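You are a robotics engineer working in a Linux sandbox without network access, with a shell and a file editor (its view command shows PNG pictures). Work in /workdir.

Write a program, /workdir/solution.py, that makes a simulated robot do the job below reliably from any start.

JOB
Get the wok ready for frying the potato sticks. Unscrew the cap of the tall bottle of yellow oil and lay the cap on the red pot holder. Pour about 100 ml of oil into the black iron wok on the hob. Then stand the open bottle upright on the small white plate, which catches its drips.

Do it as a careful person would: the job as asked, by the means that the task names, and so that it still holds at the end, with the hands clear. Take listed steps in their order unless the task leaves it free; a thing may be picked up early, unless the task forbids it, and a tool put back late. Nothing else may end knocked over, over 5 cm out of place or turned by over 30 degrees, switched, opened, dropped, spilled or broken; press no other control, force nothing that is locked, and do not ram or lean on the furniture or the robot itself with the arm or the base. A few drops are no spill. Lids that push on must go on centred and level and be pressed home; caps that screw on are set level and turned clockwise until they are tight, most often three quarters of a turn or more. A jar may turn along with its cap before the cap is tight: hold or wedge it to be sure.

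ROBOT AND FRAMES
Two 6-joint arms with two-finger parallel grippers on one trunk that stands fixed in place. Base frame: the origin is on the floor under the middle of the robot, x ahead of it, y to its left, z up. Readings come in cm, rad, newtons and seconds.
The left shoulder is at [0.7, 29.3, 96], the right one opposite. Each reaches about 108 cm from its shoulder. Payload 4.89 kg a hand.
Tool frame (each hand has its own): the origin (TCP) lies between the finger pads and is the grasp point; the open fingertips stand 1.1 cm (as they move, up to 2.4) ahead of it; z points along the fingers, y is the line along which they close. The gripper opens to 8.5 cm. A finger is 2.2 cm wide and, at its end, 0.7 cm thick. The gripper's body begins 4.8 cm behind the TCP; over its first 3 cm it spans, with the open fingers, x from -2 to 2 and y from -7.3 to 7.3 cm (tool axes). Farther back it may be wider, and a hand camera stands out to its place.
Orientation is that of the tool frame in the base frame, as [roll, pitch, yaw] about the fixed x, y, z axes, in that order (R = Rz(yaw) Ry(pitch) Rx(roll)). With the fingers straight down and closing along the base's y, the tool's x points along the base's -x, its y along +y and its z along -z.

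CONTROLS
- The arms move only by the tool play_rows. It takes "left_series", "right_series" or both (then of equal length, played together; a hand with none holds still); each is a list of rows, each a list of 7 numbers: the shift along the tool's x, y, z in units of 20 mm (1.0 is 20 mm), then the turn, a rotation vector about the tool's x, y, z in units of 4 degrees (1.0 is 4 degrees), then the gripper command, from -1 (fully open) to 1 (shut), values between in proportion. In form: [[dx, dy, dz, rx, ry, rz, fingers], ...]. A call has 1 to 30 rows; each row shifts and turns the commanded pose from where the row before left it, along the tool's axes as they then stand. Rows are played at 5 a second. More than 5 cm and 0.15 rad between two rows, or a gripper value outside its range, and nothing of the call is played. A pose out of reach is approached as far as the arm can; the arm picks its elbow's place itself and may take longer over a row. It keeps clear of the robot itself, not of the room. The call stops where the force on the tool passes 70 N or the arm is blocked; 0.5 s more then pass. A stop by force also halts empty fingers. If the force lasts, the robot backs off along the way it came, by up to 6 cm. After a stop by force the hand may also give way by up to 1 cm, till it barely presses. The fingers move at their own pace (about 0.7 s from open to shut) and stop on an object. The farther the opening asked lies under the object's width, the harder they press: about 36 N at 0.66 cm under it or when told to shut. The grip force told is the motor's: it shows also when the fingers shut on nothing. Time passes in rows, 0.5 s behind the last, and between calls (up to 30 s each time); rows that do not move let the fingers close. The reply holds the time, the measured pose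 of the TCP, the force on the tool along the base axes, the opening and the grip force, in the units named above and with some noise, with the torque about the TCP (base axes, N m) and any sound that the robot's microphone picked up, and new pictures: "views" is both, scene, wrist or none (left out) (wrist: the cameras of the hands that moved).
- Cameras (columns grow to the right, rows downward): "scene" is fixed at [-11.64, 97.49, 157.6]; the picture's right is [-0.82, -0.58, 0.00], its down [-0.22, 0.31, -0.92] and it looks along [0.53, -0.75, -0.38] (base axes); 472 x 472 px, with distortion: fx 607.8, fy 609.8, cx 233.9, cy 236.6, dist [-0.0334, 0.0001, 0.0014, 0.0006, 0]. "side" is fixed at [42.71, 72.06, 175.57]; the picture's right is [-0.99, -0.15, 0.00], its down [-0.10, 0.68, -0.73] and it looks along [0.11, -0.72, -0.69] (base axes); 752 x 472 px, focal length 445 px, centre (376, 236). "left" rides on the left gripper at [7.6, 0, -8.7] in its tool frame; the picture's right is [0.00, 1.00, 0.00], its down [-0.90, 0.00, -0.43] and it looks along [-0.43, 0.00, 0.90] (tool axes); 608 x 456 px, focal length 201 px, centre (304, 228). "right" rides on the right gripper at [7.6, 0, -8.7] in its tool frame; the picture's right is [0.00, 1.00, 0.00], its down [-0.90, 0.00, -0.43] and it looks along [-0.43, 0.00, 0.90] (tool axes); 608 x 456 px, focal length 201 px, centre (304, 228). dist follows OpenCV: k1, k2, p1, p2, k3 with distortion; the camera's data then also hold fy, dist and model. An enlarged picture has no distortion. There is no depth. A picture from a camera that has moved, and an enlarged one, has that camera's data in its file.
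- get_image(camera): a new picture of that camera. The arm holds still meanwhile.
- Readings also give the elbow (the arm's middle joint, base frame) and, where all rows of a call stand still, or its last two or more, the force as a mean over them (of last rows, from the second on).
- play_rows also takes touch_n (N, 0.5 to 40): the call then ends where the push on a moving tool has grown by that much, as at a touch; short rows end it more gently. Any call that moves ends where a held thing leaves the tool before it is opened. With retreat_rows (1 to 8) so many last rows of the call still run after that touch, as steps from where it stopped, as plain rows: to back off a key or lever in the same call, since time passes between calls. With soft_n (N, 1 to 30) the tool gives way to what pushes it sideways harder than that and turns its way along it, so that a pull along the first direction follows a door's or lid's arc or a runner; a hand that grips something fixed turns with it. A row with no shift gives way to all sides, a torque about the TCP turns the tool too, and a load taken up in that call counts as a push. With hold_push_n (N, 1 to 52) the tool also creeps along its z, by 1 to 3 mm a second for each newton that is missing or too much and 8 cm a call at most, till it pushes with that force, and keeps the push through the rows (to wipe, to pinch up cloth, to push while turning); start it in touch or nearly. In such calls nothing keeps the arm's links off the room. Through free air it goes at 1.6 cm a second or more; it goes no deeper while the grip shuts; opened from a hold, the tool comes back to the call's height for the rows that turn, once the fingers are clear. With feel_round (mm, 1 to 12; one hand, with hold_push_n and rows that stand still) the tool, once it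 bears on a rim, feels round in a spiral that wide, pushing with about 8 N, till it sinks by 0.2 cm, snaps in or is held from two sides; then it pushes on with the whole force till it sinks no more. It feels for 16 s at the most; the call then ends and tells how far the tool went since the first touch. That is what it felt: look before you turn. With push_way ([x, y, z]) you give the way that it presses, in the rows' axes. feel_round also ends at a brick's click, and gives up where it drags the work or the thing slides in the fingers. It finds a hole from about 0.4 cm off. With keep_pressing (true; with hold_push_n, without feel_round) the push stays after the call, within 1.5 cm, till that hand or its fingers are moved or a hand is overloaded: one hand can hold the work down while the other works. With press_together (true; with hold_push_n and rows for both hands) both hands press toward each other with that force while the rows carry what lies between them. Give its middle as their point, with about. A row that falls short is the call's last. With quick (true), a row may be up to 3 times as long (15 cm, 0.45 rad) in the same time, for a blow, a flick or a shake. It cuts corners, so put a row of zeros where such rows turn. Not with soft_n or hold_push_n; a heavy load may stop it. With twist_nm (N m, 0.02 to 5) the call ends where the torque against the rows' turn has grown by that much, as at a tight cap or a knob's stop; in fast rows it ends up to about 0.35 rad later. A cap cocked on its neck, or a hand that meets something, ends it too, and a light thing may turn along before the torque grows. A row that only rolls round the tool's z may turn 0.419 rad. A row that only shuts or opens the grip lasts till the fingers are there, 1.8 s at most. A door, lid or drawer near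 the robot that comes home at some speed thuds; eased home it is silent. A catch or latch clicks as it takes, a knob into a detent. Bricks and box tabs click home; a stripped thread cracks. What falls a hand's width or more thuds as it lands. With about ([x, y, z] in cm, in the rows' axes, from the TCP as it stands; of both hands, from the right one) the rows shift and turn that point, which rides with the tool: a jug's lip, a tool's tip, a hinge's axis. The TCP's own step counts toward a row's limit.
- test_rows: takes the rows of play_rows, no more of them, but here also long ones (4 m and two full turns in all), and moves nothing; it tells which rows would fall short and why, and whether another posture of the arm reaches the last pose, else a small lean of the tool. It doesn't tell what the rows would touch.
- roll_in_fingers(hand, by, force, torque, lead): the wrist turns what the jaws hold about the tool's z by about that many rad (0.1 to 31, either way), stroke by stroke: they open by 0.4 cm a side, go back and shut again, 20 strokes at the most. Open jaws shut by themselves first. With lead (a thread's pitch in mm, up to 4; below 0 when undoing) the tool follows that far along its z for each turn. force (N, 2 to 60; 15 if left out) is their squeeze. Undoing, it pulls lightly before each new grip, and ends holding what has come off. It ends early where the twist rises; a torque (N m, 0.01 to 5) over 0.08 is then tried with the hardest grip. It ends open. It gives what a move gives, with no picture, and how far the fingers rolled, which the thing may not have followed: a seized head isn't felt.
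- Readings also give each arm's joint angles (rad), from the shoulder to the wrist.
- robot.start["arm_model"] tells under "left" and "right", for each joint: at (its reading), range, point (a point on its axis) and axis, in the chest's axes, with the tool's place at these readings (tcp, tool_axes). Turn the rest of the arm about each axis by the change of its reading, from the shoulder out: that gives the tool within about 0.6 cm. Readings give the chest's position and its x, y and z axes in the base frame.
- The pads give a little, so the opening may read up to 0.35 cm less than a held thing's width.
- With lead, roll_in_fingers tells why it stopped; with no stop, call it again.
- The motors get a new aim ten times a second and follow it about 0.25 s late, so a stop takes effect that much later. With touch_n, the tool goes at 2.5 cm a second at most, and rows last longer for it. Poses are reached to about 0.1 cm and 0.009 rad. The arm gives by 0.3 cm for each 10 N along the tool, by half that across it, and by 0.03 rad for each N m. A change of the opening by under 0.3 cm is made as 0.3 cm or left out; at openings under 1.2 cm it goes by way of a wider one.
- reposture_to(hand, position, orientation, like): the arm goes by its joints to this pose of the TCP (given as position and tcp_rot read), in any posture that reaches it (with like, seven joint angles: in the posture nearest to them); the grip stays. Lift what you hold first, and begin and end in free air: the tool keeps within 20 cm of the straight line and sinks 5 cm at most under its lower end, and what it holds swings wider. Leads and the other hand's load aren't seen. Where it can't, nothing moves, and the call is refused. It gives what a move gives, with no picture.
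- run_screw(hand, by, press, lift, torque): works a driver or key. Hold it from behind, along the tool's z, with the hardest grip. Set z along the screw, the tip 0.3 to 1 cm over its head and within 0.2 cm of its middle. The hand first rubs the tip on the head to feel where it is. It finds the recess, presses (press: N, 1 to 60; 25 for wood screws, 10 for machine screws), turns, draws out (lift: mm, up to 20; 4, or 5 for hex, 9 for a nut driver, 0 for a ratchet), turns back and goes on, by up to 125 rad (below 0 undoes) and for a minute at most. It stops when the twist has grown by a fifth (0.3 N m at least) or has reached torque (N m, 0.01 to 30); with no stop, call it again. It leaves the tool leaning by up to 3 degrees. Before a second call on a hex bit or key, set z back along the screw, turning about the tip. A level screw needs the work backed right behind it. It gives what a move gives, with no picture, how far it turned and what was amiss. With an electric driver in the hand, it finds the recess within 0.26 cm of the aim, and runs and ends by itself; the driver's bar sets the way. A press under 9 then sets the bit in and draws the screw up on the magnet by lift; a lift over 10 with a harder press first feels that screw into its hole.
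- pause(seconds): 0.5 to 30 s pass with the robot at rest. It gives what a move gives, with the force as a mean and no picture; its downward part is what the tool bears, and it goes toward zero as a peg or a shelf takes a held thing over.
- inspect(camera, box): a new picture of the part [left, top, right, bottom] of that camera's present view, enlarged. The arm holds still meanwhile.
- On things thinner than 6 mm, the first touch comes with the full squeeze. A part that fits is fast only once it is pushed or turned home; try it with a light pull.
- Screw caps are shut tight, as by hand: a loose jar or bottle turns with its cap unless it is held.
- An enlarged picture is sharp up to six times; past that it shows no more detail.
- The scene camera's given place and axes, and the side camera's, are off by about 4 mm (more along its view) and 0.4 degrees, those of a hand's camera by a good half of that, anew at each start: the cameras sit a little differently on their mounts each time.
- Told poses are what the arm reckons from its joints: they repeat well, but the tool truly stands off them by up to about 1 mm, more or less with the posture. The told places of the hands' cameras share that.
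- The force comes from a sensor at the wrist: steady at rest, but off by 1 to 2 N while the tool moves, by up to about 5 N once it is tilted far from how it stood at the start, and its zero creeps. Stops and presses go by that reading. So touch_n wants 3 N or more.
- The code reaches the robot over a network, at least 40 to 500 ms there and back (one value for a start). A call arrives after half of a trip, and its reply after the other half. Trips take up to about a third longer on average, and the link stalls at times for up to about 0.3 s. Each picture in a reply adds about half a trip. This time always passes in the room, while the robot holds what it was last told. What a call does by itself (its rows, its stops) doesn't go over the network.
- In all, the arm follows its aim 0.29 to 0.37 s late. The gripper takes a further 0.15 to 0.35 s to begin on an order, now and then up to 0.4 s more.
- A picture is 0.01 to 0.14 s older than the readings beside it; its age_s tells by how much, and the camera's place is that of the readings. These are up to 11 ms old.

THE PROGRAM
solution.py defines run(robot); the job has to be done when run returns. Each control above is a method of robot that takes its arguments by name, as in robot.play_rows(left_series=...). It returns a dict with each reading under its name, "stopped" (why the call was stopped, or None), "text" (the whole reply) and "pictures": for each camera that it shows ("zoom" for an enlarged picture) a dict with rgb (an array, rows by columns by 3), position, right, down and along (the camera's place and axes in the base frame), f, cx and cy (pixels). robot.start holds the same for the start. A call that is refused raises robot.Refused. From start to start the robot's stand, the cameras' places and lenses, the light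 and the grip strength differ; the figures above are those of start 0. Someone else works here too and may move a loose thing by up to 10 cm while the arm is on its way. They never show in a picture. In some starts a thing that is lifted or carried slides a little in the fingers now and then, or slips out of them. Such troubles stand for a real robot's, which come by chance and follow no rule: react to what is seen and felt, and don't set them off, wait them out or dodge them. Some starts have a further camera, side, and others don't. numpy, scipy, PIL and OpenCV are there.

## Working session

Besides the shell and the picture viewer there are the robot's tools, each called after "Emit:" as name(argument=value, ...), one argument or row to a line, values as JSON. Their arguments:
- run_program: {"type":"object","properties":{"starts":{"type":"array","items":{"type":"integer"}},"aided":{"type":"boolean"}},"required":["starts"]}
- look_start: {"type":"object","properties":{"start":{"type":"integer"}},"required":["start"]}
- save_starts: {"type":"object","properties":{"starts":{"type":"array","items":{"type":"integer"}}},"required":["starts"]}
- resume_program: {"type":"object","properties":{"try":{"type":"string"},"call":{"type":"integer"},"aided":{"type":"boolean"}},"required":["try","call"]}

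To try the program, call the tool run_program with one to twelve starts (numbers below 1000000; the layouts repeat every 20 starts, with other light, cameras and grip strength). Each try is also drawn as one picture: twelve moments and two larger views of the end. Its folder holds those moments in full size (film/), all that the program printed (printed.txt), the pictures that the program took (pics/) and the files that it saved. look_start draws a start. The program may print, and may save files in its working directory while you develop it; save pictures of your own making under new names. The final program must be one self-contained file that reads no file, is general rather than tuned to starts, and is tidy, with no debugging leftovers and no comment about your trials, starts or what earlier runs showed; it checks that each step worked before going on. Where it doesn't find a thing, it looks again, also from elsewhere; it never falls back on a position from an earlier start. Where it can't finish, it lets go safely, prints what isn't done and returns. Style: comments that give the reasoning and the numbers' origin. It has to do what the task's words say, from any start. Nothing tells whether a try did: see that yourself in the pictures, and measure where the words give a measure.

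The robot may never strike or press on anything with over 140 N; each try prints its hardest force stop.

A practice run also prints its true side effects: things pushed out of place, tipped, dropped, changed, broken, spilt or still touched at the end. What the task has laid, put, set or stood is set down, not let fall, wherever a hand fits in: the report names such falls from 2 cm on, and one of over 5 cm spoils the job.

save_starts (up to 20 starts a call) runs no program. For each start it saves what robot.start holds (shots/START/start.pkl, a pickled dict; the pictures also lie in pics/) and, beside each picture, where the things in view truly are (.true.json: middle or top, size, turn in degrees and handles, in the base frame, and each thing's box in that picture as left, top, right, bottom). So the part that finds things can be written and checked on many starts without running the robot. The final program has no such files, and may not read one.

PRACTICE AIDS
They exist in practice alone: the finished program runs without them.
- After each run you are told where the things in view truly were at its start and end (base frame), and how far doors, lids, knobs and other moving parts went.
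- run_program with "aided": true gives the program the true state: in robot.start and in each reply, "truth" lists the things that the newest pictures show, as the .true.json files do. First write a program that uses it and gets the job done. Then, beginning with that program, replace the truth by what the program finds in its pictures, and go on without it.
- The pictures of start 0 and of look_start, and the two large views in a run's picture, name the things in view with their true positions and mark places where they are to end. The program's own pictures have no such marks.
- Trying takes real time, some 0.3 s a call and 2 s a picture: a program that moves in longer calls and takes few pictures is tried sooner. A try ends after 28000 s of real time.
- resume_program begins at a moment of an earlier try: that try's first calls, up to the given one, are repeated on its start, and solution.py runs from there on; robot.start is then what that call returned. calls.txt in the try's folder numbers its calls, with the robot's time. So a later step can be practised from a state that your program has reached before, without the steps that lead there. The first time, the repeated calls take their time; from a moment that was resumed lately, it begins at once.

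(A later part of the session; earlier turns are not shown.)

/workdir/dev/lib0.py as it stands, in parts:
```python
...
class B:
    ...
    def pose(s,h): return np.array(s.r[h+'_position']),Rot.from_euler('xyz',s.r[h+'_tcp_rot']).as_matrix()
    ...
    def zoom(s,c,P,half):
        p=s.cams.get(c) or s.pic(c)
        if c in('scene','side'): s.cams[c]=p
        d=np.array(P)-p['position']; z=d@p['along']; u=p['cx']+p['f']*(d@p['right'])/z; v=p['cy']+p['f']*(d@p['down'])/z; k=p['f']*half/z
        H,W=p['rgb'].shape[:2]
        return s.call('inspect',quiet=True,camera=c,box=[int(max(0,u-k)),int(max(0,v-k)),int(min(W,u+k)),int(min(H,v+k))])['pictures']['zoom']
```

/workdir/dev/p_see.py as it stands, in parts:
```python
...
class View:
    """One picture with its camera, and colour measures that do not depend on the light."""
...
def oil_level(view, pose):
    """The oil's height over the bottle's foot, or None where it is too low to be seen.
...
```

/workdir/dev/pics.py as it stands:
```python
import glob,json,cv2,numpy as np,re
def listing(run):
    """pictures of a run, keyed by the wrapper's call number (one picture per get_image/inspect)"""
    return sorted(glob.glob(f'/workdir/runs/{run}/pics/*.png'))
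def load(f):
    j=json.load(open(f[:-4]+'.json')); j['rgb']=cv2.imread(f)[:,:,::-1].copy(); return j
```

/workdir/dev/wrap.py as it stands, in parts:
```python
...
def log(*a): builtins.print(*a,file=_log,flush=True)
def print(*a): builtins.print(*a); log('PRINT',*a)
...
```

```bash
cd /workdir && cat dev/p_job.py
```

```text
# ------------------------------------------------------------------------------ the job

class Job:
    """The steps of the job. Each can be begun again from wherever a mishap has left it."""

    def __init__(self, robot):
        readings = dict(robot.start)
        self.left, self.right = Hand(robot, "left", readings), Hand(robot, "right", readings)
        self.fixed_cameras = [c for c in ("scene", "side") if c in robot.start["pictures"]]
        self.counter = None   # its height
        self.bottle = None    # its pose [x, y, z of the foot, yaw] as last seen
        self.holder = self.wok = self.plate = None
        self.approached = False   # whether the left hand has left its first lookout
        self.stand = None     # a free place on the counter, for setting the bottle down
        self.in_hand = None   # the bottle's foot in the left tool's frame, while it is held
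        self.cap_on_neck = True
        self.first_level = None
        self.poured = 0.0     # ml

    # Finding the things

    def fixed_views(self):
        return [View(self.right.call("get_image", camera=camera)["pictures"][camera])
                for camera in self.fixed_cameras]

    def lookouts(self):
        """Both hands' views of the counter, from one pair of places after another."""
        for ahead, aside, height, yaw in LOOKOUTS:
            self.right.rise_to(height - 5)
            self.right.move([ahead, -aside - 2, height], downward(yaw, 40))
            place, facing = [ahead - 2, aside - 2, height - 2], sideways(yaw, dip=45)
            if self.left.reading("joint angles")[5] > 0:
                self.left.call("reposture_to", hand="left", position=place, like=WRIST_OVER,
                               orientation=Rotation.from_matrix(facing).as_euler("xyz").tolist())
            else:
                self.left.move(place, facing)
            yield [self.left.look(), self.right.look()]

    def spot_bottle(self, views):
        """Look for the bottle from a lookout; tells whether it was found."""
        pose = find_capped_bottle(views) if self.cap_on_neck else None
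        if pose is None and self.bottle is not None:
            pose = find_bottle_near(views, np.array([*self.bottle[:2], self.counter, 0.0]), 25)
        if pose is None and self.cap_on_neck:
            pose = find_capped_bottle(views + self.fixed_views())
        if pose is None:
            return False
        label = self.left.look(views[0].box_round(pose[:3] + LABEL_TOP * UP, 11))
        self.bottle = np.append(pose[:3], bottle_yaw(label, pose))
        return True

    def survey(self):
        for views in self.lookouts():
            if self.counter is None:
                if not self.spot_bottle(views):
                    continue
                self.counter = self.bottle[2]
            if self.holder is None:
                self.holder = find_holder(views, self.counter)
            if self.wok is None:
                self.wok = find_wok(views[1], self.counter)
            if self.plate is None:
                self.plate = find_plate(views, self.counter)
            if all(thing is not None for thing in (self.holder, self.wok, self.plate)):
                return
        raise Mishap("the bottle, the pot holder, the wok and the plate were not all found")

    # Holding the bottle

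    def approach_bottle(self):
        """Put the open fingers round the bottle; False if it is no longer where it was seen."""
        facing = sideways(self.bottle[3])
        # From 18 cm the fingers are clear even of a bottle that has come 10 cm nearer.
        for distance in (18.0, 12.5, 7.5):
            place = self.bottle[:3] + GRIP_HEIGHT * UP - distance * facing[:, 2]
            self.left.move(place, facing, slack=distance / 3)
            seen = find_bottle_near([self.left.look()], self.bottle, 12)
            if seen is None or apart(seen, self.bottle) > 2.0:
                return False
            self.bottle = seen
        # The jaws clear the flats by only 0.3 cm a side: line up first, then go straight in.
        grip = self.bottle[:3] + GRIP_HEIGHT * UP
        self.left.move(grip - 7.0 * facing[:, 2], facing)
        return not self.left.move(grip, facing, step=0.5, touch=4)

    def back_off(self):
        """Open the left hand, draw it straight back from the standing bottle and raise it."""
        self.left.set_fingers(OPEN)
        self.in_hand = None
        way = self.left.rotation[:, 2]
        if abs(way[2]) < 0.2:   # it is still level, as it was on the way in
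            ahead = max((self.bottle[:3] - self.left.position) @ way, 0.0)
            clear = self.left.position - max(8.5 - ahead, 0.0) * way
            self.left.move(clear, step=1.0, slack=3)
            self.left.move(clear - 7 * way + 16 * UP, sideways(easy_yaw(self.bottle), dip=35), slack=9)

    def take_bottle(self):
        """Have the bottle in the left hand, taking it anew if it isn't there."""
        if self.in_hand is not None and self.left.holds(BOTTLE_GRIPS):
            return
        for _ in range(4):
            if self.approached:
                self.back_off()
                if not any(self.spot_bottle(views) for views in self.lookouts()):
                    raise Mishap("the bottle is not to be seen standing")
            self.approached = True
            if self.approach_bottle() and self.grip_bottle():
                break
        else:
            raise Mishap("the bottle could not be gripped")
        if self.stand is None:
            self.counter = self.bottle[2]   # seen from so close, it is right to 0.2 cm
            self.stand = self.bottle[:3].copy()
            toward = unit(np.append(RIGHT_REACH_FROM - self.stand[:2], 0))
            while apart(self.stand, RIGHT_REACH_FROM) > RIGHT_REACH:
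                self.stand += 0.5 * toward

    def grip_bottle(self):
        self.left.set_fingers(SHUT)
        self.in_hand = np.array([-GRIP_HEIGHT, 0.0, 0.0])
        if not self.left.holds(BOTTLE_GRIPS) or self.has_slid():
            self.in_hand = None
        return self.in_hand is not None

    def see_hold(self):
        """See where the upright bottle sits between the jaws; gives the view, None if unclear."""
        view, position, rotation = self.left.look(GAUGE_BOX), self.left.position, self.left.rotation
        expected = [*self.foot()[:2], position[2] - GRIP_HEIGHT, heading(rotation[:, 2])]
        pose, rating = fit_held_bottle(view, np.array(expected))
        if rating < HELD_SEEN:
            return None
        self.bottle, self.in_hand = pose, rotation.T @ (pose[:3] - position)
        return view

    def has_slid(self):
        if not self.left.holds(BOTTLE_GRIPS):
            raise Mishap("the bottle has left the hand")
        return self.see_hold() is None \
            or np.linalg.norm(self.in_hand + [GRIP_HEIGHT, 0, 0]) > SLIDE_LIMIT

    def regrip(self, surface):
        """Let go of the bottle, which stands at that height, and hold it in the proper place."""
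        self.left.set_fingers(OPEN)
        self.left.move([*self.left.position[:2], surface + GRIP_HEIGHT], step=0.5)
        if self.see_hold() is not None:
            self.left.move([*self.bottle[:2], surface + GRIP_HEIGHT], step=0.5)
        if not self.grip_bottle():
            raise Mishap("the bottle could not be gripped anew")

    def foot(self):
        return self.left.position + self.left.rotation @ self.in_hand

    def put_foot(self, place):
        """Bring the upright bottle's foot to that place."""
        facing = sideways(easy_yaw(place))
        self.left.move(place - facing @ self.in_hand, facing, step=2.0, turn=4.0)

    def lift(self):
        """Lift the standing bottle by 3 cm, and see that it has come along."""
        surface = self.foot()[2]
        for _ in range(4):
            self.left.rise_to(self.left.position[2] + 3.0, step=1.0)
            if not self.has_slid():
                return
            self.lower(surface)
            self.regrip(surface)
        raise Mishap("the bottle keeps sliding in the fingers")

    def lower(self, surface):
        """Feel down till the bottle, still held, stands on a surface of that height."""
        for _ in range(2):   # the force reading is rough in motion, so a touch may be false
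            if not self.left.feel_down(surface + GRIP_HEIGHT - 2.0):
                raise Mishap("the bottle met nothing to stand on")
            if self.see_hold() is None or abs(self.bottle[2] - surface) < 0.8:
                return
        raise Mishap("the bottle met something before it stood")

    def carry(self, place, clearance):
        """Carry the bottle level to over that place, its foot at least so high over the counter."""
        self.take_bottle()
        if self.foot()[2] < self.counter + 1.5:
            self.lift()
        z = max(self.counter + clearance, self.foot()[2])
        self.left.rise_to(z - self.in_hand[0], step=1.2)
        self.put_foot(np.array([place[0], place[1], z]))

    def set_down(self, place):
        """Stand the bottle, still held, on the place under it."""
        if self.foot()[2] > place[2] + 4:
            self.see_hold()
            self.put_foot(place + 3 * UP)   # the rest is felt, as it may yet slide
        self.lower(place[2])

    def stand_firm(self):
        """Have the bottle stand on its free place, held in the proper way."""
        self.take_bottle()
        if apart(self.foot(), self.stand) > 1.0 or self.foot()[2] > self.counter + 0.8:
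            self.carry(self.stand, 3.0)
            self.set_down(self.stand)
        if self.has_slid():
            self.regrip(self.counter)

    # The cap

    def hover_over_cap(self, rough, height):
        """Centre the right hand so high over the cap that is near rough; gives its middle."""
        hover = rough + height * UP
        self.right.rise_to(hover[2])
        self.right.move([*hover[:2], max(hover[2], self.right.position[2])], downward())
        # Seen from opposite sides, whatever is amiss with the camera's mount cancels out.
        seen = []
        for yaw in (90, 0, -90):
            self.right.move(hover, downward(yaw), turn=8)
            if yaw:
                seen.append(find_cap(self.right.look(), rough[2], rough, 4))
        if any(place is None for place in seen):
            self.cap_on_neck = False   # so that the next try searches for it
            raise Mishap("the cap is not where it was expected")
        cap = np.mean(seen, axis=0)
        self.right.fingers = -0.5   # 6.4 cm
        self.right.move(cap + height * UP, downward(), turn=8)
        return cap

    def grip_cap(self):
        # 3 cm gives the full squeeze across the cap, 1 cm across its faces. Both leave a gap,
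        # so that empty fingers show no force.
        for command in (0.3, 0.76):
            self.right.set_fingers(command)
            if self.right.holds(CAP_GRIPS):
                return
        raise Mishap("the fingers did not close on the cap")

    def unscrew(self):
        self.stand_firm()
        cap = self.hover_over_cap(self.bottle[:3] + CAP_HEIGHT * UP, 7.0)
        if self.right.move(cap + CAP_GRIP_ABOVE * UP, step=0.5, touch=4):
            raise Mishap("the fingers came down on the cap")
        self.grip_cap()
        for _ in range(3):   # the thread rises 3 mm a turn and holds for about one turn
            stopped = self.right.call("roll_in_fingers", hand="right", by=-12, force=30,
                                      torque=2.0, lead=-3)["stopped"]
            if stopped:
                break
        if not self.right.holds(CAP_GRIPS):
            self.grip_cap()
        self.cap_on_neck = False
        # A cap that is free weighs next to nothing, so any pull means that it still holds.
        if self.right.move(self.right.position + 3 * UP, step=0.4, touch=8):
            self.cap_on_neck = True
            raise Mishap("the cap is still on its thread")

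    def clear_right_hand(self):
        """Raise the right hand over the bottle's top and unwind its wrist."""
        if not self.right.holds(CAP_GRIPS) or self.cap_on_neck:
            self.right.set_fingers(OPEN)
        self.right.rise_to(self.counter + OVER_BOTTLE)
        if abs(self.right.reading("joint angles")[6]) > np.pi / 2:
            self.right.move(rotation=self.right.unwound(80), turn=8)

    def look_down_on_holder(self):
        """Follow the pot holder with the right hand, 17 cm over it; gives the last view."""
        for _ in range(3):   # a little ahead of it, as the fingers hide what is ahead
            self.right.move(self.holder + [3, 0, 17], downward(), turn=8)
            view = self.right.look()
            seen = find_holder([view], self.counter)
            if seen is None:
                seen = find_holder(self.fixed_views(), self.counter)
            if seen is None:
                break
            moved, self.holder = apart(seen, self.holder), seen
            if moved < 3.0:
                return view
        raise Mishap("the pot holder is not to be seen")

    def lay_cap(self):
        self.right.rise_to(self.counter + OVER_BOTTLE)
        # Unscrewing leaves the wrist near the end of its range; it comes back on the way.
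        self.right.move([*self.holder[:2], self.right.position[2]], self.right.unwound(55),
                        step=3.8, turn=8)
        self.look_down_on_holder()
        if not self.right.holds(CAP_GRIPS):
            raise Mishap("the cap has slipped out of the fingers")
        resting = self.holder[2] + CAP_TALL / 2 + CAP_GRIP_ABOVE
        self.right.move([*self.holder[:2], resting + 2], downward())
        if not self.right.feel_down(resting - 1.5) or self.right.position[2] > resting + 1.2:
            raise Mishap("the cap did not come to rest on the pot holder")
        self.right.set_fingers(-0.3)
        self.right.fingers = OPEN

    def find_loose_cap(self):
        """The place of a cap that has slipped and fallen, or None if it isn't on the counter."""
        views = []
        for share in (0.0, 0.5, 1.0):
            place = self.stand + share * (self.holder - self.stand)
            self.right.move([*place[:2], self.right.position[2]], downward())
            views.append(self.right.look())
        midway = (self.stand + self.holder) / 2
        caps = [cap for cap in find_caps(views + self.fixed_views())
                if -1 < cap[2] - self.counter < 6 and apart(cap, midway) < 40]
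        return min(caps, key=lambda cap: apart(cap, midway), default=None)

    def pick_up_cap(self, rough):
        if apart(rough, self.wok) < WOK_RADIUS + 7:   # the gripper is 7.3 to either side
            raise Mishap("the cap has rolled out of reach, under the wok")
        if apart(rough, self.stand) < 16 or rough[1] > self.stand[1] - 12:
            self.carry(self.plate, 6.0)   # the left arm and the bottle are in the way
        cap = self.hover_over_cap(rough, WOK_HANDLES)
        # Feel for what it lies on, then leave room: the fingertips come forward as they close.
        self.right.feel_down(self.counter)
        if self.right.position[2] > cap[2] + CAP_GRIP_ABOVE + 1.0:
            raise Mishap("something is in the way of the fallen cap")
        self.right.rise_to(self.right.position[2] + 1.0)
        self.grip_cap()

    def open_bottle(self):
        if self.stand is not None:
            self.clear_right_hand()
        if not self.cap_on_neck and not self.right.holds(CAP_GRIPS):
            loose = self.find_loose_cap()
            self.cap_on_neck = loose is None   # it may have dropped back onto the mouth
            if loose is not None:
                self.pick_up_cap(loose)
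        if self.cap_on_neck:
            self.unscrew()
        self.lay_cap()
        view = self.look_down_on_holder()
        if find_cap(view, self.holder[2] + CAP_TALL / 2, self.holder, 6.5) is None:
            raise Mishap("the cap does not lie on the pot holder")

    # Pouring

    def pouring_place(self):
        """The TCP's place that puts the level bottle's lip over the wok.

        The lip is 3.5 cm short of the middle, which spares the arm's reach, and 10 cm over
        the rim, which keeps bottle and gripper above the wok's handles.
        """
        lip = self.wok + [-2.5, 2.5, 10.0]
        return lip - sideways(roll=90) @ (self.in_hand + [MOUTH_HEIGHT, 1.2, 0.0])

    def see_wok(self):
        for place in (ASIDE, ASIDE + [-5, 15, 3], ASIDE + [10, -15, 3]):
            found = find_wok(self.right.look_at(self.wok, place), self.counter, self.wok, 20)
            if found is not None:
                self.wok = found
                return
        raise Mishap("the wok is not to be seen")

    def gauge_at_wok(self):
        """Hold the bottle upright beside the wok and read its level; None if it is unclear."""
        for _ in range(3):
            self.carry(self.pouring_place() + [-2, 2, 0], WOK_HANDLES + 2.5)
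            self.left.call("pause", seconds=2.5)   # the oil swings for a while after a move
            if not self.has_slid():
                return oil_level(self.left.look(GAUGE_BOX), self.bottle)
            self.stand_firm()
        raise Mishap("the bottle keeps sliding in the fingers")

    def tip(self, level, wanted):
        """Pour the wanted ml from a bottle filled to that level, by the pouring law."""
        excess = wanted / 2 + np.sqrt(wanted ** 2 / 4 + SLUGGISHNESS * wanted / POUR_SECONDS)
        tilt = 90 + (excess - (level - KEPT_LEVEL) * ML_PER_CM) / ML_PER_DEGREE
        upright = self.left.position
        try:
            # Nothing runs yet 6 degrees short of the tilt; from there it is one quick step.
            self.left.move(self.pouring_place(), sideways(roll=tilt - 6), turn=4.5)
            self.left.move(self.pouring_place(), sideways(roll=tilt), turn=3.5)
            # The wrist misses its aim by some 0.3 degrees, or 14 ml: the time makes up for it.
            excess += (np.degrees(np.arccos(self.left.rotation[2, 0])) - tilt) * ML_PER_DEGREE
            seconds = SLUGGISHNESS * wanted / (excess * max(excess - wanted, 1.0))
            self.poured += wanted
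            self.hold_tilt(np.clip(seconds - FLOW_IN_MOTION, 0.0, 2 * POUR_SECONDS), wanted)
        finally:
            self.left.move(upright, sideways(), turn=5.5)

    def hold_tilt(self, seconds, wanted):
        """Let the oil run for that time, unless the wrist feels the wanted ml gone sooner.

        The force reading jumps by some 30 ml with each move but is steady at rest. So it
        misses the first third of a pour: it can catch a gush, but not measure the dose.
        """
        end = self.left.readings["time"] + seconds
        full = None
        while end - self.left.readings["time"] > 0.6:   # half of a pause and its reply
            weight = self.left.weigh(0.5)
            full = weight if full is None else full
            if (full - weight) / NEWTON_PER_ML > wanted:
                return

    def pour(self):
        self.take_bottle()
        self.clear_right_hand()
        self.see_wok()
        shortfall = 0.0   # of the last pours against the law, as the bottle sits in this grip
        for earlier in range(5):
            level = self.gauge_at_wok()
            if level is not None:
                self.first_level = self.first_level or level
                gone = (self.first_level - level) * ML_PER_CM
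                if earlier:
                    shortfall = np.clip(shortfall + self.poured - gone, 0.0, 25.0)
                self.poured = gone
            # Oil that has sunk below the label is too pale to read; the law's figure stands then.
            if self.poured > DOSE - DOSE_SLACK:
                return
            if level is None:
                self.stand_firm()
                raise Mishap("the oil's level cannot be read")
            self.see_wok()
            self.tip(level - shortfall / ML_PER_CM, DOSE - self.poured)
        raise Mishap("too little oil runs out")

    # The plate

    def see_plate(self):
        beside = np.array([self.plate[0] - 14, self.plate[1] - 34, self.counter + 36])
        for place in (beside, beside + [18, -4, 8], None):
            views = self.fixed_views() if place is None else [self.right.look_at(self.plate, place)]
            found = find_plate(views, self.counter, self.plate, 14)
            if found is not None:
                self.plate = found
                return
        raise Mishap("the plate is not to be seen")

    def stand_on_plate(self):
        self.carry(self.plate, WOK_HANDLES + 2.5)
        self.see_plate()
        for _ in range(4):   # a last look from just above it, as it may be moved meanwhile
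            self.see_hold()
            self.put_foot(self.plate + 6 * UP)
            self.see_plate()
            if apart(self.plate, self.foot()) < 1.5:
                break
        else:
            raise Mishap("the plate does not stay in place")
        self.set_down(self.plate)
        self.back_off()
        views = [self.left.look(), self.right.look()]
        bottle = find_bottle_near(views, self.bottle, 12)
        plate = find_plate(views, self.counter, self.plate, 14, LADEN_PLATE_SEEN)
        if bottle is None or plate is None or apart(bottle, plate) > 3.0:
            raise Mishap("the bottle is not seen to stand on the plate")

    def let_go(self):
        """Set down whatever is in the hands, and clear them."""
        def cap():
            self.clear_right_hand()
            if self.right.holds(CAP_GRIPS):
                self.lay_cap()
                self.clear_right_hand()

        def bottle():
            if self.in_hand is not None and self.left.holds(BOTTLE_GRIPS):
                self.stand_firm()
            self.back_off()

        for release in (cap, bottle) if self.counter is not None else ():
            try:
                release()
            except Mishap as mishap:
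                print(f"Could not let go of the {release.__name__}: {mishap}.")


def run(robot):
    job = Job(robot)
    steps = [("finding the things", job.survey),
             ("laying the cap on the pot holder", job.open_bottle),
             ("pouring 100 ml into the wok", job.pour),
             ("standing the bottle on the plate", job.stand_on_plate)]
    for index, (name, step) in enumerate(steps):
        for _ in range(4):
            try:
                step()
                break
            except Mishap as mishap:
                print(f"While {name}: {mishap}.")
        else:
            job.let_go()
            print("Not done: " + "; ".join(left for left, _ in steps[index:]) + ".")
            return
    print(f"Done: about {job.poured:.0f} ml poured.")
```

```bash
cd /workdir && cat dev/wrap.py && cat dev/t18.py && cat dev/rep.py && cat dev/t15b.py && ls runs runs/018 && ls runs/018/* | head -30
```

```text
# ---- dev wrapper
import builtins, warnings, pickle, time as _time
warnings.filterwarnings('ignore')
np.set_printoptions(precision=2,suppress=True,linewidth=220)
_log=open('log.txt','w')
def log(*a): builtins.print(*a,file=_log,flush=True)
def print(*a): builtins.print(*a); log('PRINT',*a)
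TRUTH={}; _n=[0]
_call=Hand.call
def call(self,control,**k):
    r=_call(self,control,**k); _n[0]+=1
    for t in r.get('truth',[]):
        o=TRUTH.get(t['name'])
        if o and t['name'] not in('lid','sunflower oil bottle','potato stick') and apart(o['centre'],t['centre'])>0.5: log('!!MOVED',t['name'],o['centre'],o['yaw'],t['centre'],t['yaw'])
        TRUTH[t['name']]=t
    if control not in('get_image','inspect','pause'):
        ex={a:b for a,b in r.items() if not a.startswith(('left_','right_','chest','truth','pictures','text','time','left joints','right joints','stopped in')) and b is not None}
        log(' ',_n[0],control,self.name,r.get('time'),self.position,'F',self.reading('wrist_force'),'j',round(float(np.degrees(self.reading('joint angles')[6]))),'w',self.reading('grip_width'),self.reading('gripper_force'),str(ex)[:150] if ex else '')
    elif control=='pause': log(' ',_n[0],'pause',r['time'],r[self.name+'_mean force'][2])
    return r
Hand.call=call
def _spy(name,truth=None,dz=0):
    f=globals()[name]
    def g(*a,**k):
        t=_time.process_time(); r=f(*a,**k); e=''
        p=r[0] if isinstance(r,tuple) else r
        if truth and truth in TRUTH and p is not None: e=np.array(p[:3])-TRUTH[truth]['centre']+[0,0,dz]
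        log(name.upper(),_n[0],*((r[0],np.round(r[1],3)) if isinstance(r,tuple) else (r,)),'err',e); return r
    globals()[name]=g
BO='sunflower oil bottle'
for _a in (('fit_bottle',BO,13.65),('fit_held_bottle',BO,13.65),('find_cap','lid'),('find_holder','pot holder'),('find_plate','side plate'),('find_wok','iron wok'),('oil_level',),('bottle_yaw',),('camera_side_error',)): _spy(*_a)
_sd=search_disc
def search_disc(*a):
    r=_sd(*a); log('  rating',round(r[1],2)); return r
_tip=Job.tip
def tip(self,level,wanted):
    log('TIP',round(level,2),round(wanted,1)); _tip(self,level,wanted)
Job.tip=tip
_hold=Job.hold_tilt
def hold(self,seconds,wanted):
    t=self.left.readings['time']; a=np.degrees(np.arccos(self.left.rotation[2,0])); _hold(self,seconds,wanted); log('HOLD',round(a,2),round(seconds,1),round(self.left.readings['time']-t,1))
Job.hold_tilt=hold
_sh=Job.see_hold
def sh(self):
    v=_sh(self); t=TRUTH.get(BO)
    log('INHAND',self.in_hand+[11.5,0,0],v is not None,*(('true',self.left.rotation.T@(t['centre']-self.left.position)-[2.15,0,0],'tilt',t['tilt'],'yaw',t['yaw']) if t else ())); return v
Job.see_hold=sh
import glob,re,numpy as np,sys
np.set_printoptions(precision=2,suppress=True,linewidth=220,sign=' ',floatmode='fixed')
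for d in sorted(sum((glob.glob('/workdir/runs/%s_*'%a) for a in sys.argv[1:]),[])):
    L=open(d+'/log.txt').read().splitlines(); ref=None; opened=True; out=[]; last=None; prev=''
    for l in L:
        m=re.search(r'play_rows left .* w (\S+)',l)
        if m:
            if float(m.group(1))>8.2: opened=True; shut=False
            else: shut=True
        if l.startswith('INHAND'):
            last=np.array(re.findall(r'\[([^\]]*)\]',l)[0].split(),float)
            if opened and shut: ref=last; opened=False
        if l.startswith('OIL_LEVEL') and not prev.startswith('OIL_LEVEL'):
            e=last-ref; out.append('(%5.2f %5.2f|%.2f)'%(e[0],e[2],np.linalg.norm(e)))
        prev=l
    print(d.split('/')[-1][1:].replace('_start','/').ljust(8),*out)
import sys,glob,re
for d in sorted(glob.glob('/workdir/runs/%s_*'%sys.argv[1]),key=lambda d:int(d.split('start')[1])):
    L=open(d+'/log.txt').read().splitlines(); out=[]
    lv=[l.split() for l in L if l.startswith('OIL_LEVEL')]
    lv=[x[2][:5] for x in lv]
    out.append('L '+'>'.join(lv)); out+=[l for l in L if l.startswith(('HOLD','PRINT','!!'))]
    ih=[re.findall(r'\[([^\]]*)\]',l) for l in L if l.startswith('INHAND')]; sl=[round(float(x[0].split()[0]),1) for x in ih]
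    if sl and max(map(abs,sl))>0.4: out.append('slides %s'%sl)
    tl=[int(float(l.split('tilt')[1].split()[0])) for l in L if l.startswith('INHAND') and 'tilt' in l]
    if tl and max(tl)>1: out.append('tilts %s'%tl)
    out.append('rat '+','.join(l.split()[1] for l in L if l.startswith('  rating')))
    print(d.split('/')[-1],' | '.join(out).replace('PRINT ',''))
import sys,glob,re,json; sys.path.insert(0,'/workdir/dev')
for f in ('p_head','p_const','p_see'): exec(open(f'/workdir/dev/{f}.py').read())
from pics import load
np.set_printoptions(precision=2,suppress=True,linewidth=220)
def gauges(run):
    """(zoom file, pose, level, contrast) of each gauge"""
    L=open(f'/workdir/runs/{run}/log.txt').read().splitlines()
    zs=sorted(glob.glob(f'/workdir/runs/{run}/pics/*zoom.png')); k=-1; out=[]; n=0
    for l in L:
        if l.startswith('BOTTLE_YAW'): k+=1
        if l.startswith('FIT_HELD'): k+=1; pose=np.array(re.findall(r'\[([^\]]*)\]',l)[0].split(),float); n=0
        if l.startswith('OIL_LEVEL'):
            k+=1; n+=1
            if n==1: out.append((zs[k],pose,float(l.split()[2].replace('None','5')),0))
    return out
def draw(z,pose,lv):
    v=View(load(z)); im=cv2.imread(z)
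    wall,normal=(a[0] for a in bottle_outline(pose[None],BOTTLE_HALF-0.15,240))
    for p in v.project(wall[::8]+lv*UP): cv2.circle(im,tuple(np.round(p).astype(int)),1,(255,0,0),-1)
    for p in v.project(bottle_outline(pose[None])[0][0][::2]+LABEL_TOP*UP): cv2.circle(im,tuple(np.round(p).astype(int)),1,(0,0,255),-1)
    cv2.putText(im,'%s %.2f'%(z.split('/')[-3],lv),(3,14),0,0.5,(0,0,255),1)
    return im
if __name__=='__main__':
    ims=[draw(*g[:3]) for r in sys.argv[1:] for g in gauges(r)]
    while len(ims)%3: ims.append(ims[0]*0)
    cv2.imwrite('/workdir/dev/v.png',np.vstack([np.hstack(ims[i:i+3]) for i in range(0,len(ims),3)]))
runs:
002_start0
003_start0
004_start0
005_start0
006_start0
007_start0
008_start1
008_start2
008_start3
008_start4
009_start10
009_start11
009_start12
009_start5
009_start6
009_start7
009_start8
009_start9
010_start0
011_start0
012_start11
012_start3
012_start6
012_start8
013_start13
013_start14
013_start15
013_start16
013_start17
013_start18
013_start19
013_start8
014_start0
014_start1
014_start3
014_start4
014_start5
014_start6
015_start0
015_start1
015_start3
015_start4
015_start5
016_start0
016_start1
016_start3
016_start4
016_start5
016_start6
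017_start20
017_start21
017_start22
017_start23
017_start24
017_start25
017_start26
017_start27
017_start28
017_start29
017_start30
017_start31
018_start1041
018_start1142
018_start1243
018_start132
018_start233
018_start334
018_start435
018_start536
018_start637
018_start738
018_start839
018_start940ls: cannot access 'runs/018': No such file or directory
```

```bash
cd /workdir && python3 dev/t18.py 017 018; python3 dev/rep.py 018
```

```text
17/20    (-0.27 -0.05|0.27) (-0.30 -0.09|0.33)
17/21    (-0.07  0.07|0.13) (-0.02  0.06|0.11)
17/22    (-0.48 -0.04|0.48) (-0.49 -0.06|0.51) (-0.43 -0.03|0.43)
17/23    (-0.09  0.08|0.12) (-0.03  0.15|0.18) (-0.01  0.06|0.14)
17/24    (-0.05  0.05|0.09) (-0.11 -0.15|0.20)
17/25    (-0.06  0.10|0.12) (-0.03  0.12|0.13) (-0.04  0.06|0.08)
17/26    (-0.09  0.10|0.15) (-0.05  0.07|0.10)
17/27    (-0.05  0.11|0.15) (-0.11  0.20|0.23)
17/28    (-0.44 -0.04|0.46) (-0.40 -0.02|0.42)
17/29    (-0.04  0.07|0.10) (-0.07  0.15|0.17)
17/30    (-0.09  0.19|0.22) (-0.07  0.09|0.14)
17/31    (-0.01 -0.05|0.12) (-0.21 -0.32|0.38)
18/1041  ( 0.00 -0.05|0.08) (-0.04  0.05|0.09) (-0.03  0.02|0.05)
18/1142  (-0.03  0.08|0.09) ( 0.00  0.02|0.08)
18/1243  (-0.20  0.06|0.23) (-0.16  0.00|0.21)
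18/132   (-0.09  0.12|0.15) (-0.03  0.06|0.07) (-0.08  0.02|0.11)
18/233   ( 0.01  0.10|0.11) (-0.03  0.06|0.08)
18/334   (-0.10  0.11|0.15) (-0.03  0.03|0.07) (-0.11  0.16|0.19)
18/435   (-0.01 -0.01|0.04) ( 0.03 -0.02|0.13)
18/536   (-0.09  0.13|0.16) (-0.10 -0.01|0.13)
18/637   (-0.53 -0.33|0.66) (-0.77 -0.39|0.87) (-0.81 -0.29|0.86)
18/738   (-0.08  0.12|0.15) (-0.46 -0.32|0.60) (-0.78 -0.47|0.91) (-0.05  0.08|0.10)
18/839   (-0.07  0.06|0.14) (-0.66 -0.59|0.96) (-0.81 -0.77|1.20)
18/940   (-0.10  0.05|0.14) (-0.05 -0.02|0.11)
018_start132 L 8.919>7.179>6.879 | HOLD 91.89 7.7 7.3 | HOLD 91.2 17.4 17.0 | Done: about 103 ml poured. | rat 0.72,0.91,0.89,0.9,0.89,0.97,0.73,0.28
018_start233 L 9.679>7.799 | HOLD 90.8 10.5 10.4 | Done: about 95 ml poured. | rat 0.67,0.9,0.87,0.87,0.97,0.76,0.31
018_start334 L 10.43>8.739>8.499 | HOLD 90.11 8.6 8.4 | HOLD 89.6 16.3 16.4 | Done: about 98 ml poured. | rat 0.67,0.91,0.89,0.88,0.9,0.99,0.77,0.28
018_start435 L 10.07>8.079 | HOLD 90.29 11.6 11.7 | Done: about 101 ml poured. | rat 0.68,0.9,0.86,0.82,0.99,0.78,0.36
018_start536 L 9.659>7.599 | HOLD 90.92 9.3 9.7 | Done: about 104 ml poured. | slides [-0.0, -0.1, -0.1, -0.1, -0.1, -0.1, -0.1, -0.5, -0.5, -0.5] | rat 0.64,0.81,0.88,0.87,0.93,0.77,0.28
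018_start637 L 11.23>9.439>9.219 | While laying the cap on the pot holder: stopped in row 15 (right hand): the held thing left the tool; the commanded pose is now the measured one. | HOLD 89.08 10.3 10.0 | HOLD 88.8 5.7 6.3 | Done: about 102 ml poured. | slides [-0.1, -0.1, -0.1, -0.1, -0.1, -0.7, -0.9, -0.9, -0.9, -0.9, -0.9] | rat 0.72,0.99,0.84,0.86,0.86,1.0,0.74,0.28
018_start738 L 9.119>7.539>7.299>6.739 | While laying the cap on the pot holder: stopped in row 7 (right hand): the held thing left the tool; the commanded pose is now the measured one. | HOLD 91.49 9.7 9.9 | HOLD 91.78 4.5 5.0 | HOLD 91.43 6.6 6.3 | Done: about 120 ml poured. | slides [-0.0, -0.1, -0.1, -0.1, -0.0, -0.1, -0.5, -0.8, -1.1, -1.4, -1.6, -1.6, 0.2, -0.0, -0.1, -0.1, -0.1, -0.1, -0.0] | rat 0.68,0.94,0.87,0.88,0.89,0.88,0.99,0.79,0.34
018_start839 L 9.219>7.779>7.159 | While laying the cap on the pot holder: stopped in row 5 (right hand): the held thing left the tool; the commanded pose is now the measured one. | HOLD 91.49 8.4 9.0 | HOLD 91.78 5.7 6.2 | Done: about 104 ml poured. | slides [-0.1, -0.1, -0.1, -0.1, -0.1, -0.1, -0.7, -0.9, -1.9, -1.9, -1.9] | rat 0.71,0.91,0.89,0.88,0.9,0.96,0.69,0.41
018_start940 L 11.77>9.819 | HOLD 88.68 8.0 7.6 | Done: about 99 ml poured. | rat 0.73,0.98,0.85,0.87,0.99,0.79,0.33
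018_start1041 L 9.079>7.279>6.979 | HOLD 91.89 6.3 5.9 | HOLD 91.32 3.9 3.6 | Done: about 106 ml poured. | rat 0.65,0.87,0.88,0.87,0.88,0.89,0.78,0.34
018_start1142 L 11.67>9.739 | HOLD 88.68 9.2 9.4 | Done: about 98 ml poured. | slides [-0.6, -0.6, -0.6, -0.6, -0.5, -0.6, -0.6, -0.6, -0.6, -0.6] | rat 0.71,0.89,0.9,0.9,0.87,0.64,0.37
018_start1243 L 11.53>9.499 | HOLD 88.68 11.3 11.0 | Done: about 103 ml poured. | slides [-0.1, -0.2, -0.1, -0.1, -0.1, -0.3, -0.3, -0.6, -0.7, -0.6] | rat 0.72,0.95,0.86,0.87,1.0,0.78,0.28
```

```bash
cd /workdir && cat > dev/t19.py <<'EOF'
import sys,glob,re,json; sys.path.insert(0,'/workdir/dev')
for f in ('p_head','p_const','p_see'): exec(open(f'/workdir/dev/{f}.py').read())
from pics import load
np.set_printoptions(precision=2,suppress=True,linewidth=220)
for d in sorted(sum((glob.glob('/workdir/runs/%s_*'%a) for a in sys.argv[1:]),[])):
    L=open(d+'/log.txt').read().splitlines()
    zs=sorted(glob.glob(d+'/pics/*zoom.png')); k=-1; out=[]
    for l in L:
        if l.startswith('BOTTLE_YAW'): k+=1
        if l.startswith('FIT_HELD'):
            k+=1; pose=np.array(re.findall(r'\[([^\]]*)\]',l)[0].split(),float)
            lv=oil_level(View(load(zs[k])),pose)
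            out.append(('s' if pose[2]<91.3 else 'a')+('%.2f'%lv if lv else '-'))
        if l.startswith('OIL_LEVEL'): k+=1; out.append('[G]')
        if l.startswith('TIP'): out.append('TIP')
    print(d.split('/')[-1][1:].replace('_start','/').ljust(8),*out)
EOF
python3 dev/t19.py 017 018
```

```text
17/20    s11.60 a11.62 s11.62 s11.62 a11.64 a11.62 [G] [G] [G] TIP a9.58 [G] [G] [G] a9.28 a9.56 s9.58
17/21    s11.30 a11.34 s11.30 s11.30 a11.32 a11.36 [G] [G] [G] TIP a9.32 [G] [G] [G] a9.04 a9.26 s9.32
17/22    s9.48 a9.46 s9.48 s9.48 a9.46 a9.56 [G] [G] [G] TIP a7.80 [G] [G] [G] TIP a7.54 [G] [G] [G] a7.12 a7.50 s7.56
17/23    s8.66 a8.70 s8.64 s8.62 a8.64 a8.80 [G] [G] [G] TIP a7.04 [G] [G] [G] TIP a6.84 [G] [G] [G] a6.80 a7.04 s7.08
17/24    s9.40 a9.44 s9.40 s9.38 a9.46 a9.42 [G] [G] [G] TIP a7.42 [G] [G] [G] a7.44 a7.68 s7.72
17/25    s9.48 a9.50 s9.46 s9.44 a9.46 a9.60 [G] [G] [G] TIP a7.70 [G] [G] [G] TIP a7.52 [G] [G] [G] a7.42 a7.50 s7.52
17/26    s9.66 a9.66 s9.66 s9.66 a9.66 a9.84 [G] [G] [G] TIP a7.74 [G] [G] [G] a7.60 a7.72 s7.70
17/27    s10.76 a10.72 s10.74 s10.74 s10.74 a10.76 s10.70 s10.74 a10.80 a10.88 [G] [G] [G] TIP a8.72 [G] [G] [G] a8.56 a8.68 s8.72
17/28    s10.02 s9.78 s9.68 s10.02 s10.04 a10.04 s10.00 s10.02 a10.06 a10.06 [G] [G] [G] TIP a8.24 [G] [G] [G] a8.10 a8.28 s8.32
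17/29    s11.72 a11.64 s11.74 s11.76 s11.68 s11.70 a11.74 a11.74 [G] [G] [G] TIP a9.64 [G] [G] [G] a9.44 a9.68 s9.70
17/30    s11.34 a11.38 s11.38 s11.36 a11.38 a11.42 [G] [G] [G] TIP a9.34 [G] [G] [G] a9.10 a9.28 s9.32
17/31    s10.78 a10.78 s10.80 s10.80 a10.82 a10.90 [G] [G] [G] TIP a8.86 [G] [G] [G] a8.62 a8.84 s8.82
18/1041  s9.06 a9.00 s9.02 s9.02 a9.04 a9.08 [G] TIP a7.28 [G] TIP a6.98 [G] a6.90 a6.98 s7.00
18/1142  s11.64 a11.66 s11.68 s11.68 a11.64 a11.68 [G] TIP a9.72 [G] a9.48 a9.64 s9.70
18/1243  s11.46 a11.46 s11.46 s11.46 a11.50 a11.54 [G] TIP a9.50 [G] a9.18 a9.44 s9.52
18/132   s8.86 a8.88 s8.90 s8.84 a8.82 a8.92 [G] TIP a7.18 [G] TIP a6.90 [G] a6.68 a6.84 s6.86
18/233   s9.66 a9.68 s9.64 s9.64 a9.66 a9.68 [G] TIP a7.78 [G] a7.68 a7.78 s7.74
18/334   s10.38 a10.42 s10.40 s10.38 a10.42 a10.44 [G] TIP a8.74 [G] TIP a8.50 [G] a8.44 a8.44 s8.50
18/435   s10.04 a10.02 s10.06 s10.06 a10.06 a10.08 [G] TIP a8.06 [G] a7.96 a8.06 s8.10
18/536   s9.60 a9.62 s9.62 s9.60 a9.62 a9.64 [G] TIP a7.62 [G] a7.72 a7.82 s7.84
18/637   s11.22 a11.24 s11.24 s11.24 a11.24 a11.24 [G] TIP a9.44 [G] TIP a9.22 [G] a9.18 a9.18 s9.18
18/738   s9.08 a9.08 s9.06 s9.06 a9.06 a9.12 [G] TIP a7.54 [G] TIP a7.32 [G] TIP a6.94 a6.52 s- s- s6.76 s6.70 a6.70 a6.74 [G] a6.68 a6.74 s6.72
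18/839   s9.14 a9.14 s9.14 s9.14 a9.16 a9.22 [G] TIP a7.76 [G] TIP a7.16 [G] a7.36 a7.38 s7.34
18/940   s11.74 a11.76 s11.74 s11.74 a11.78 a11.78 [G] TIP a9.82 [G] a9.48 a9.78 s9.80
```

```bash
cd /workdir && cat > dev/t20.py <<'EOF'
import sys,glob,re,json; sys.path.insert(0,'/workdir/dev')
for f in ('p_head','p_const','p_see'): exec(open(f'/workdir/dev/{f}.py').read())
from pics import load
np.set_printoptions(precision=2,suppress=True,linewidth=220,sign=' ',floatmode='fixed')
for d in sys.argv[1:]:
    d='/workdir/runs/'+d
    L=open(d+'/log.txt').read().splitlines()
    zs=sorted(glob.glob(d+'/pics/*zoom.png')); k=-1; out=[]
    print(d)
    for l in L:
        if l.startswith('BOTTLE_YAW'): k+=1
        if l.startswith('FIT_HELD'):
            k+=1; pose=np.array(re.findall(r'\[([^\]]*)\]',l)[0].split(),float); rating=l.split(']')[1].split()[0]
            lv=oil_level(View(load(zs[k])),pose); z=zs[k].split('/')[-1]
        if l.startswith('INHAND'): print('  ',z,'z%.1f'%pose[2],'lv','%.2f'%lv if lv else '-',rating,l[7:130])
        if l.startswith('OIL_LEVEL'): k+=1; print('   G',l.split()[2][:5])
        if l.startswith('TIP'): print('  ',l)
EOF
python3 dev/t20.py 018_start536 018_start637 018_start738 018_start839 017_start23 017_start24 017_start31
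```

```text
/workdir/runs/018_start536
   018_zoom.png z89.7 lv 9.60 0.137 [-0.01 -0.11  0.  ] True
   020_zoom.png z92.6 lv 9.62 0.138 [-0.08 -0.05  0.13] True
   024_zoom.png z89.6 lv 9.62 0.135 [-0.05 -0.06  0.1 ] True
   025_zoom.png z89.6 lv 9.60 0.137 [-0.05 -0.05  0.1 ] True
   060_zoom.png z92.7 lv 9.62 0.13 [-0.05 -0.07  0.03] True
   066_zoom.png z107.3 lv 9.64 0.127 [-0.1  -0.07  0.13] True
   G 9.659
   TIP 9.66 100.0
   087_zoom.png z107.3 lv 7.62 0.118 [-0.11 -0.02 -0.01] True
   G 7.599
   093_zoom.png z106.9 lv 7.72 0.119 [-0.47 -0.23 -0.16] True
   097_zoom.png z96.4 lv 7.82 0.124 [-0.46  0.01 -0.17] True
   101_zoom.png z90.4 lv 7.84 0.134 [-0.45 -0.04 -0.16] True
/workdir/runs/018_start637
   019_zoom.png z89.8 lv 11.22 0.155 [-0.14  0.03  0.02] True
   021_zoom.png z92.7 lv 11.24 0.143 [-0.15  0.01  0.06] True
   025_zoom.png z89.8 lv 11.24 0.141 [-0.14  0.    0.05] True
   026_zoom.png z89.8 lv 11.24 0.141 [-0.14  0.    0.04] True
   089_zoom.png z92.8 lv 11.24 0.138 [-0.14  0.05 -0.01] True
   094_zoom.png z106.9 lv 11.24 0.104 [-0.67  0.23 -0.31] True
   G 11.23
   TIP 11.24 100.0
   115_zoom.png z107.2 lv 9.44 0.09 [-0.91  0.13 -0.37] True
   G 9.439
   TIP 9.26 9.1
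   131_zoom.png z107.5 lv 9.22 0.088 [-0.95  0.05 -0.27] True
   G 9.219
   137_zoom.png z107.3 lv 9.18 0.087 [-0.9   0.06 -0.41] True
   141_zoom.png z96.4 lv 9.18 0.095 [-0.94  0.13 -0.22] True
   144_zoom.png z90.5 lv 9.18 0.103 [-0.95  0.09 -0.22] True
/workdir/runs/018_start738
   019_zoom.png z90.0 lv 9.08 0.13 [-0.    0.01 -0.01] True
   021_zoom.png z92.9 lv 9.08 0.136 [-0.06  0.08  0.1 ] True
   025_zoom.png z90.0 lv 9.06 0.134 [-0.05 -0.04  0.02] True
   026_zoom.png z90.0 lv 9.06 0.133 [-0.05 -0.02  0.04] True
   087_zoom.png z93.0 lv 9.06 0.13 [-0.03 -0.02  0.05] True
   092_zoom.png z107.7 lv 9.12 0.13 [-0.08  0.03  0.11] True
   G 9.119
   TIP 9.12 100.0
   112_zoom.png z107.2 lv 7.54 0.101 [-0.46  0.23 -0.33] True
   G 7.539
   TIP 7.14 20.2
   127_zoom.png z107.4 lv 7.32 0.074 [-0.78  0.03 -0.48] True
   G 7.299
   TIP 6.8 8.1
   143_zoom.png z107.3 lv 6.94 0.057 [-1.14  0.15 -0.48] True
   145_zoom.png z107.1 lv 6.52 0.056 [-1.35  0.05  0.06] True
   149_zoom.png z89.7 lv - 0.063 [-1.61  0.05  0.6 ] True
   150_zoom.png z89.7 lv - 0.068 [-1.61 -0.    0.61] True
   153_zoom.png z90.1 lv 6.76 0.126 [ 0.18  0.14 -0.1 ] True
   156_zoom.png z90.0 lv 6.70 0.121 [-0.   -0.02  0.22] True
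   158_zoom.png z92.9 lv 6.70 0.125 [-0.05  0.01  0.3 ] True
   163_zoom.png z107.6 lv 6.74 0.123 [-0.05 -0.    0.3 ] True
   G 6.739
   169_zoom.png z107.6 lv 6.68 0.121 [-0.08  0.01  0.24] True
   173_zoom.png z96.7 lv 6.74 0.124 [-0.05 -0.01  0.34] True
   176_zoom.png z90.6 lv 6.72 0.132 [-0.04 -0.02  0.35] True
/workdir/runs/018_start839
   019_zoom.png z89.7 lv 9.14 0.141 [-0.06 -0.16  0.  ] True
   022_zoom.png z92.7 lv 9.14 0.147 [-0.1  -0.03  0.01] True
   026_zoom.png z89.7 lv 9.14 0.134 [-0.07 -0.1   0.04] True
   027_zoom.png z89.7 lv 9.14 0.135 [-0.06 -0.11  0.04] True
   093_zoom.png z92.7 lv 9.16 0.124 [-0.09 -0.13  0.04] True
   098_zoom.png z107.4 lv 9.22 0.13 [-0.13 -0.05  0.06] True
   G 9.219
   TIP 9.22 100.0
   116_zoom.png z106.8 lv 7.76 0.071 [-0.72  0.21 -0.59] True
   G 7.779
   TIP 7.28 27.3
   132_zoom.png z107.2 lv 7.16 0.066 [-0.87  0.27 -0.77] True
   G 7.159
   138_zoom.png z106.3 lv 7.36 0.042 [-1.89  0.14 -0.68] True
   142_zoom.png z96.4 lv 7.38 0.055 [-1.9   0.14 -0.68] True
   146_zoom.png z90.7 lv 7.34 0.055 [-1.85  0.16 -0.72] True
/workdir/runs/017_start23
   018_zoom.png z89.7 lv 8.66 0.155 [-0.01 -0.    0.04] True
   020_zoom.png z92.7 lv 8.70 0.132 [-0.03 -0.04  0.05] True
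   024_zoom.png z89.7 lv 8.64 0.129 [-0.02 -0.13  0.14] True
   025_zoom.png z89.7 lv 8.62 0.131 [-0.01 -0.15  0.12] True
   058_zoom.png z92.8 lv 8.64 0.133 [-0.02 -0.    0.21] True
   062_zoom.png z107.3 lv 8.80 0.127 [-0.1  -0.01  0.12] True
   G 8.719
   G 8.719
   G 8.719
   TIP 8.72 100.0
   084_zoom.png z107.4 lv 7.04 0.124 [-0.04 -0.09  0.19] True
   G 7.039
   G 7.039
   G 7.039
   TIP 6.74 15.2
   121_zoom.png z107.5 lv 6.84 0.123 [-0.02 -0.13  0.1 ] True
   G 6.879
   G 6.879
   G 6.879
   130_zoom.png z106.8 lv 6.80 0.109 [-0.7  -0.08 -0.14] True
   134_zoom.png z96.6 lv 7.04 0.122 [-0.47 -0.22 -0.16] True
   138_zoom.png z90.4 lv 7.08 0.127 [-0.46 -0.11 -0.18] True
/workdir/runs/017_start24
   018_zoom.png z89.8 lv 9.40 0.137 [-0.1   0.05  0.06] True
   020_zoom.png z92.7 lv 9.44 0.138 [-0.13  0.06  0.06] True
   024_zoom.png z89.8 lv 9.40 0.127 [-0.1  -0.06  0.05] True
   025_zoom.png z89.8 lv 9.38 0.127 [-0.09 -0.06  0.04] True
   058_zoom.png z92.9 lv 9.46 0.133 [-0.06 -0.   -0.04] True
   062_zoom.png z107.4 lv 9.42 0.131 [-0.15 -0.    0.11] True
   G 9.459
   G 9.459
   G 9.459
   TIP 9.46 100.0
   089_zoom.png z107.3 lv 7.42 0.118 [-0.21 -0.01 -0.09] True
   G 6.919
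   G 6.919
   G 6.919
   099_zoom.png z107.2 lv 7.44 0.101 [-0.56 -0.14 -0.31] True
   103_zoom.png z96.4 lv 7.68 0.11 [-0.64 -0.02 -0.21] True
   107_zoom.png z90.5 lv 7.72 0.117 [-0.6  -0.03 -0.19] True
/workdir/runs/017_start31
   018_zoom.png z89.8 lv 10.78 0.155 [-0.04 -0.18  0.1 ] True
   020_zoom.png z92.7 lv 10.78 0.167 [-0.05 -0.14  0.19] True
   024_zoom.png z89.8 lv 10.80 0.141 [-0.07 -0.09  0.15] True
   025_zoom.png z89.8 lv 10.80 0.141 [-0.07 -0.1   0.15] True
   059_zoom.png z92.8 lv 10.82 0.132 [-0.05 -0.09  0.06] True
   063_zoom.png z107.4 lv 10.90 0.134 [-0.05 -0.07  0.05] True
   G 10.85
   G 10.85
   G 10.83
   TIP 10.86 100.0
   085_zoom.png z107.3 lv 8.86 0.117 [-0.25 -0.2  -0.22] True
   G 8.839
   G 8.839
   G 8.839
   094_zoom.png z107.4 lv 8.62 0.119 [-0.37 -0.12  0.05] True
   098_zoom.png z96.0 lv 8.84 0.088 [-0.82 -0.13 -0.3 ] True
   102_zoom.png z90.5 lv 8.82 0.101 [-0.94 -0.1  -0.15] True
```

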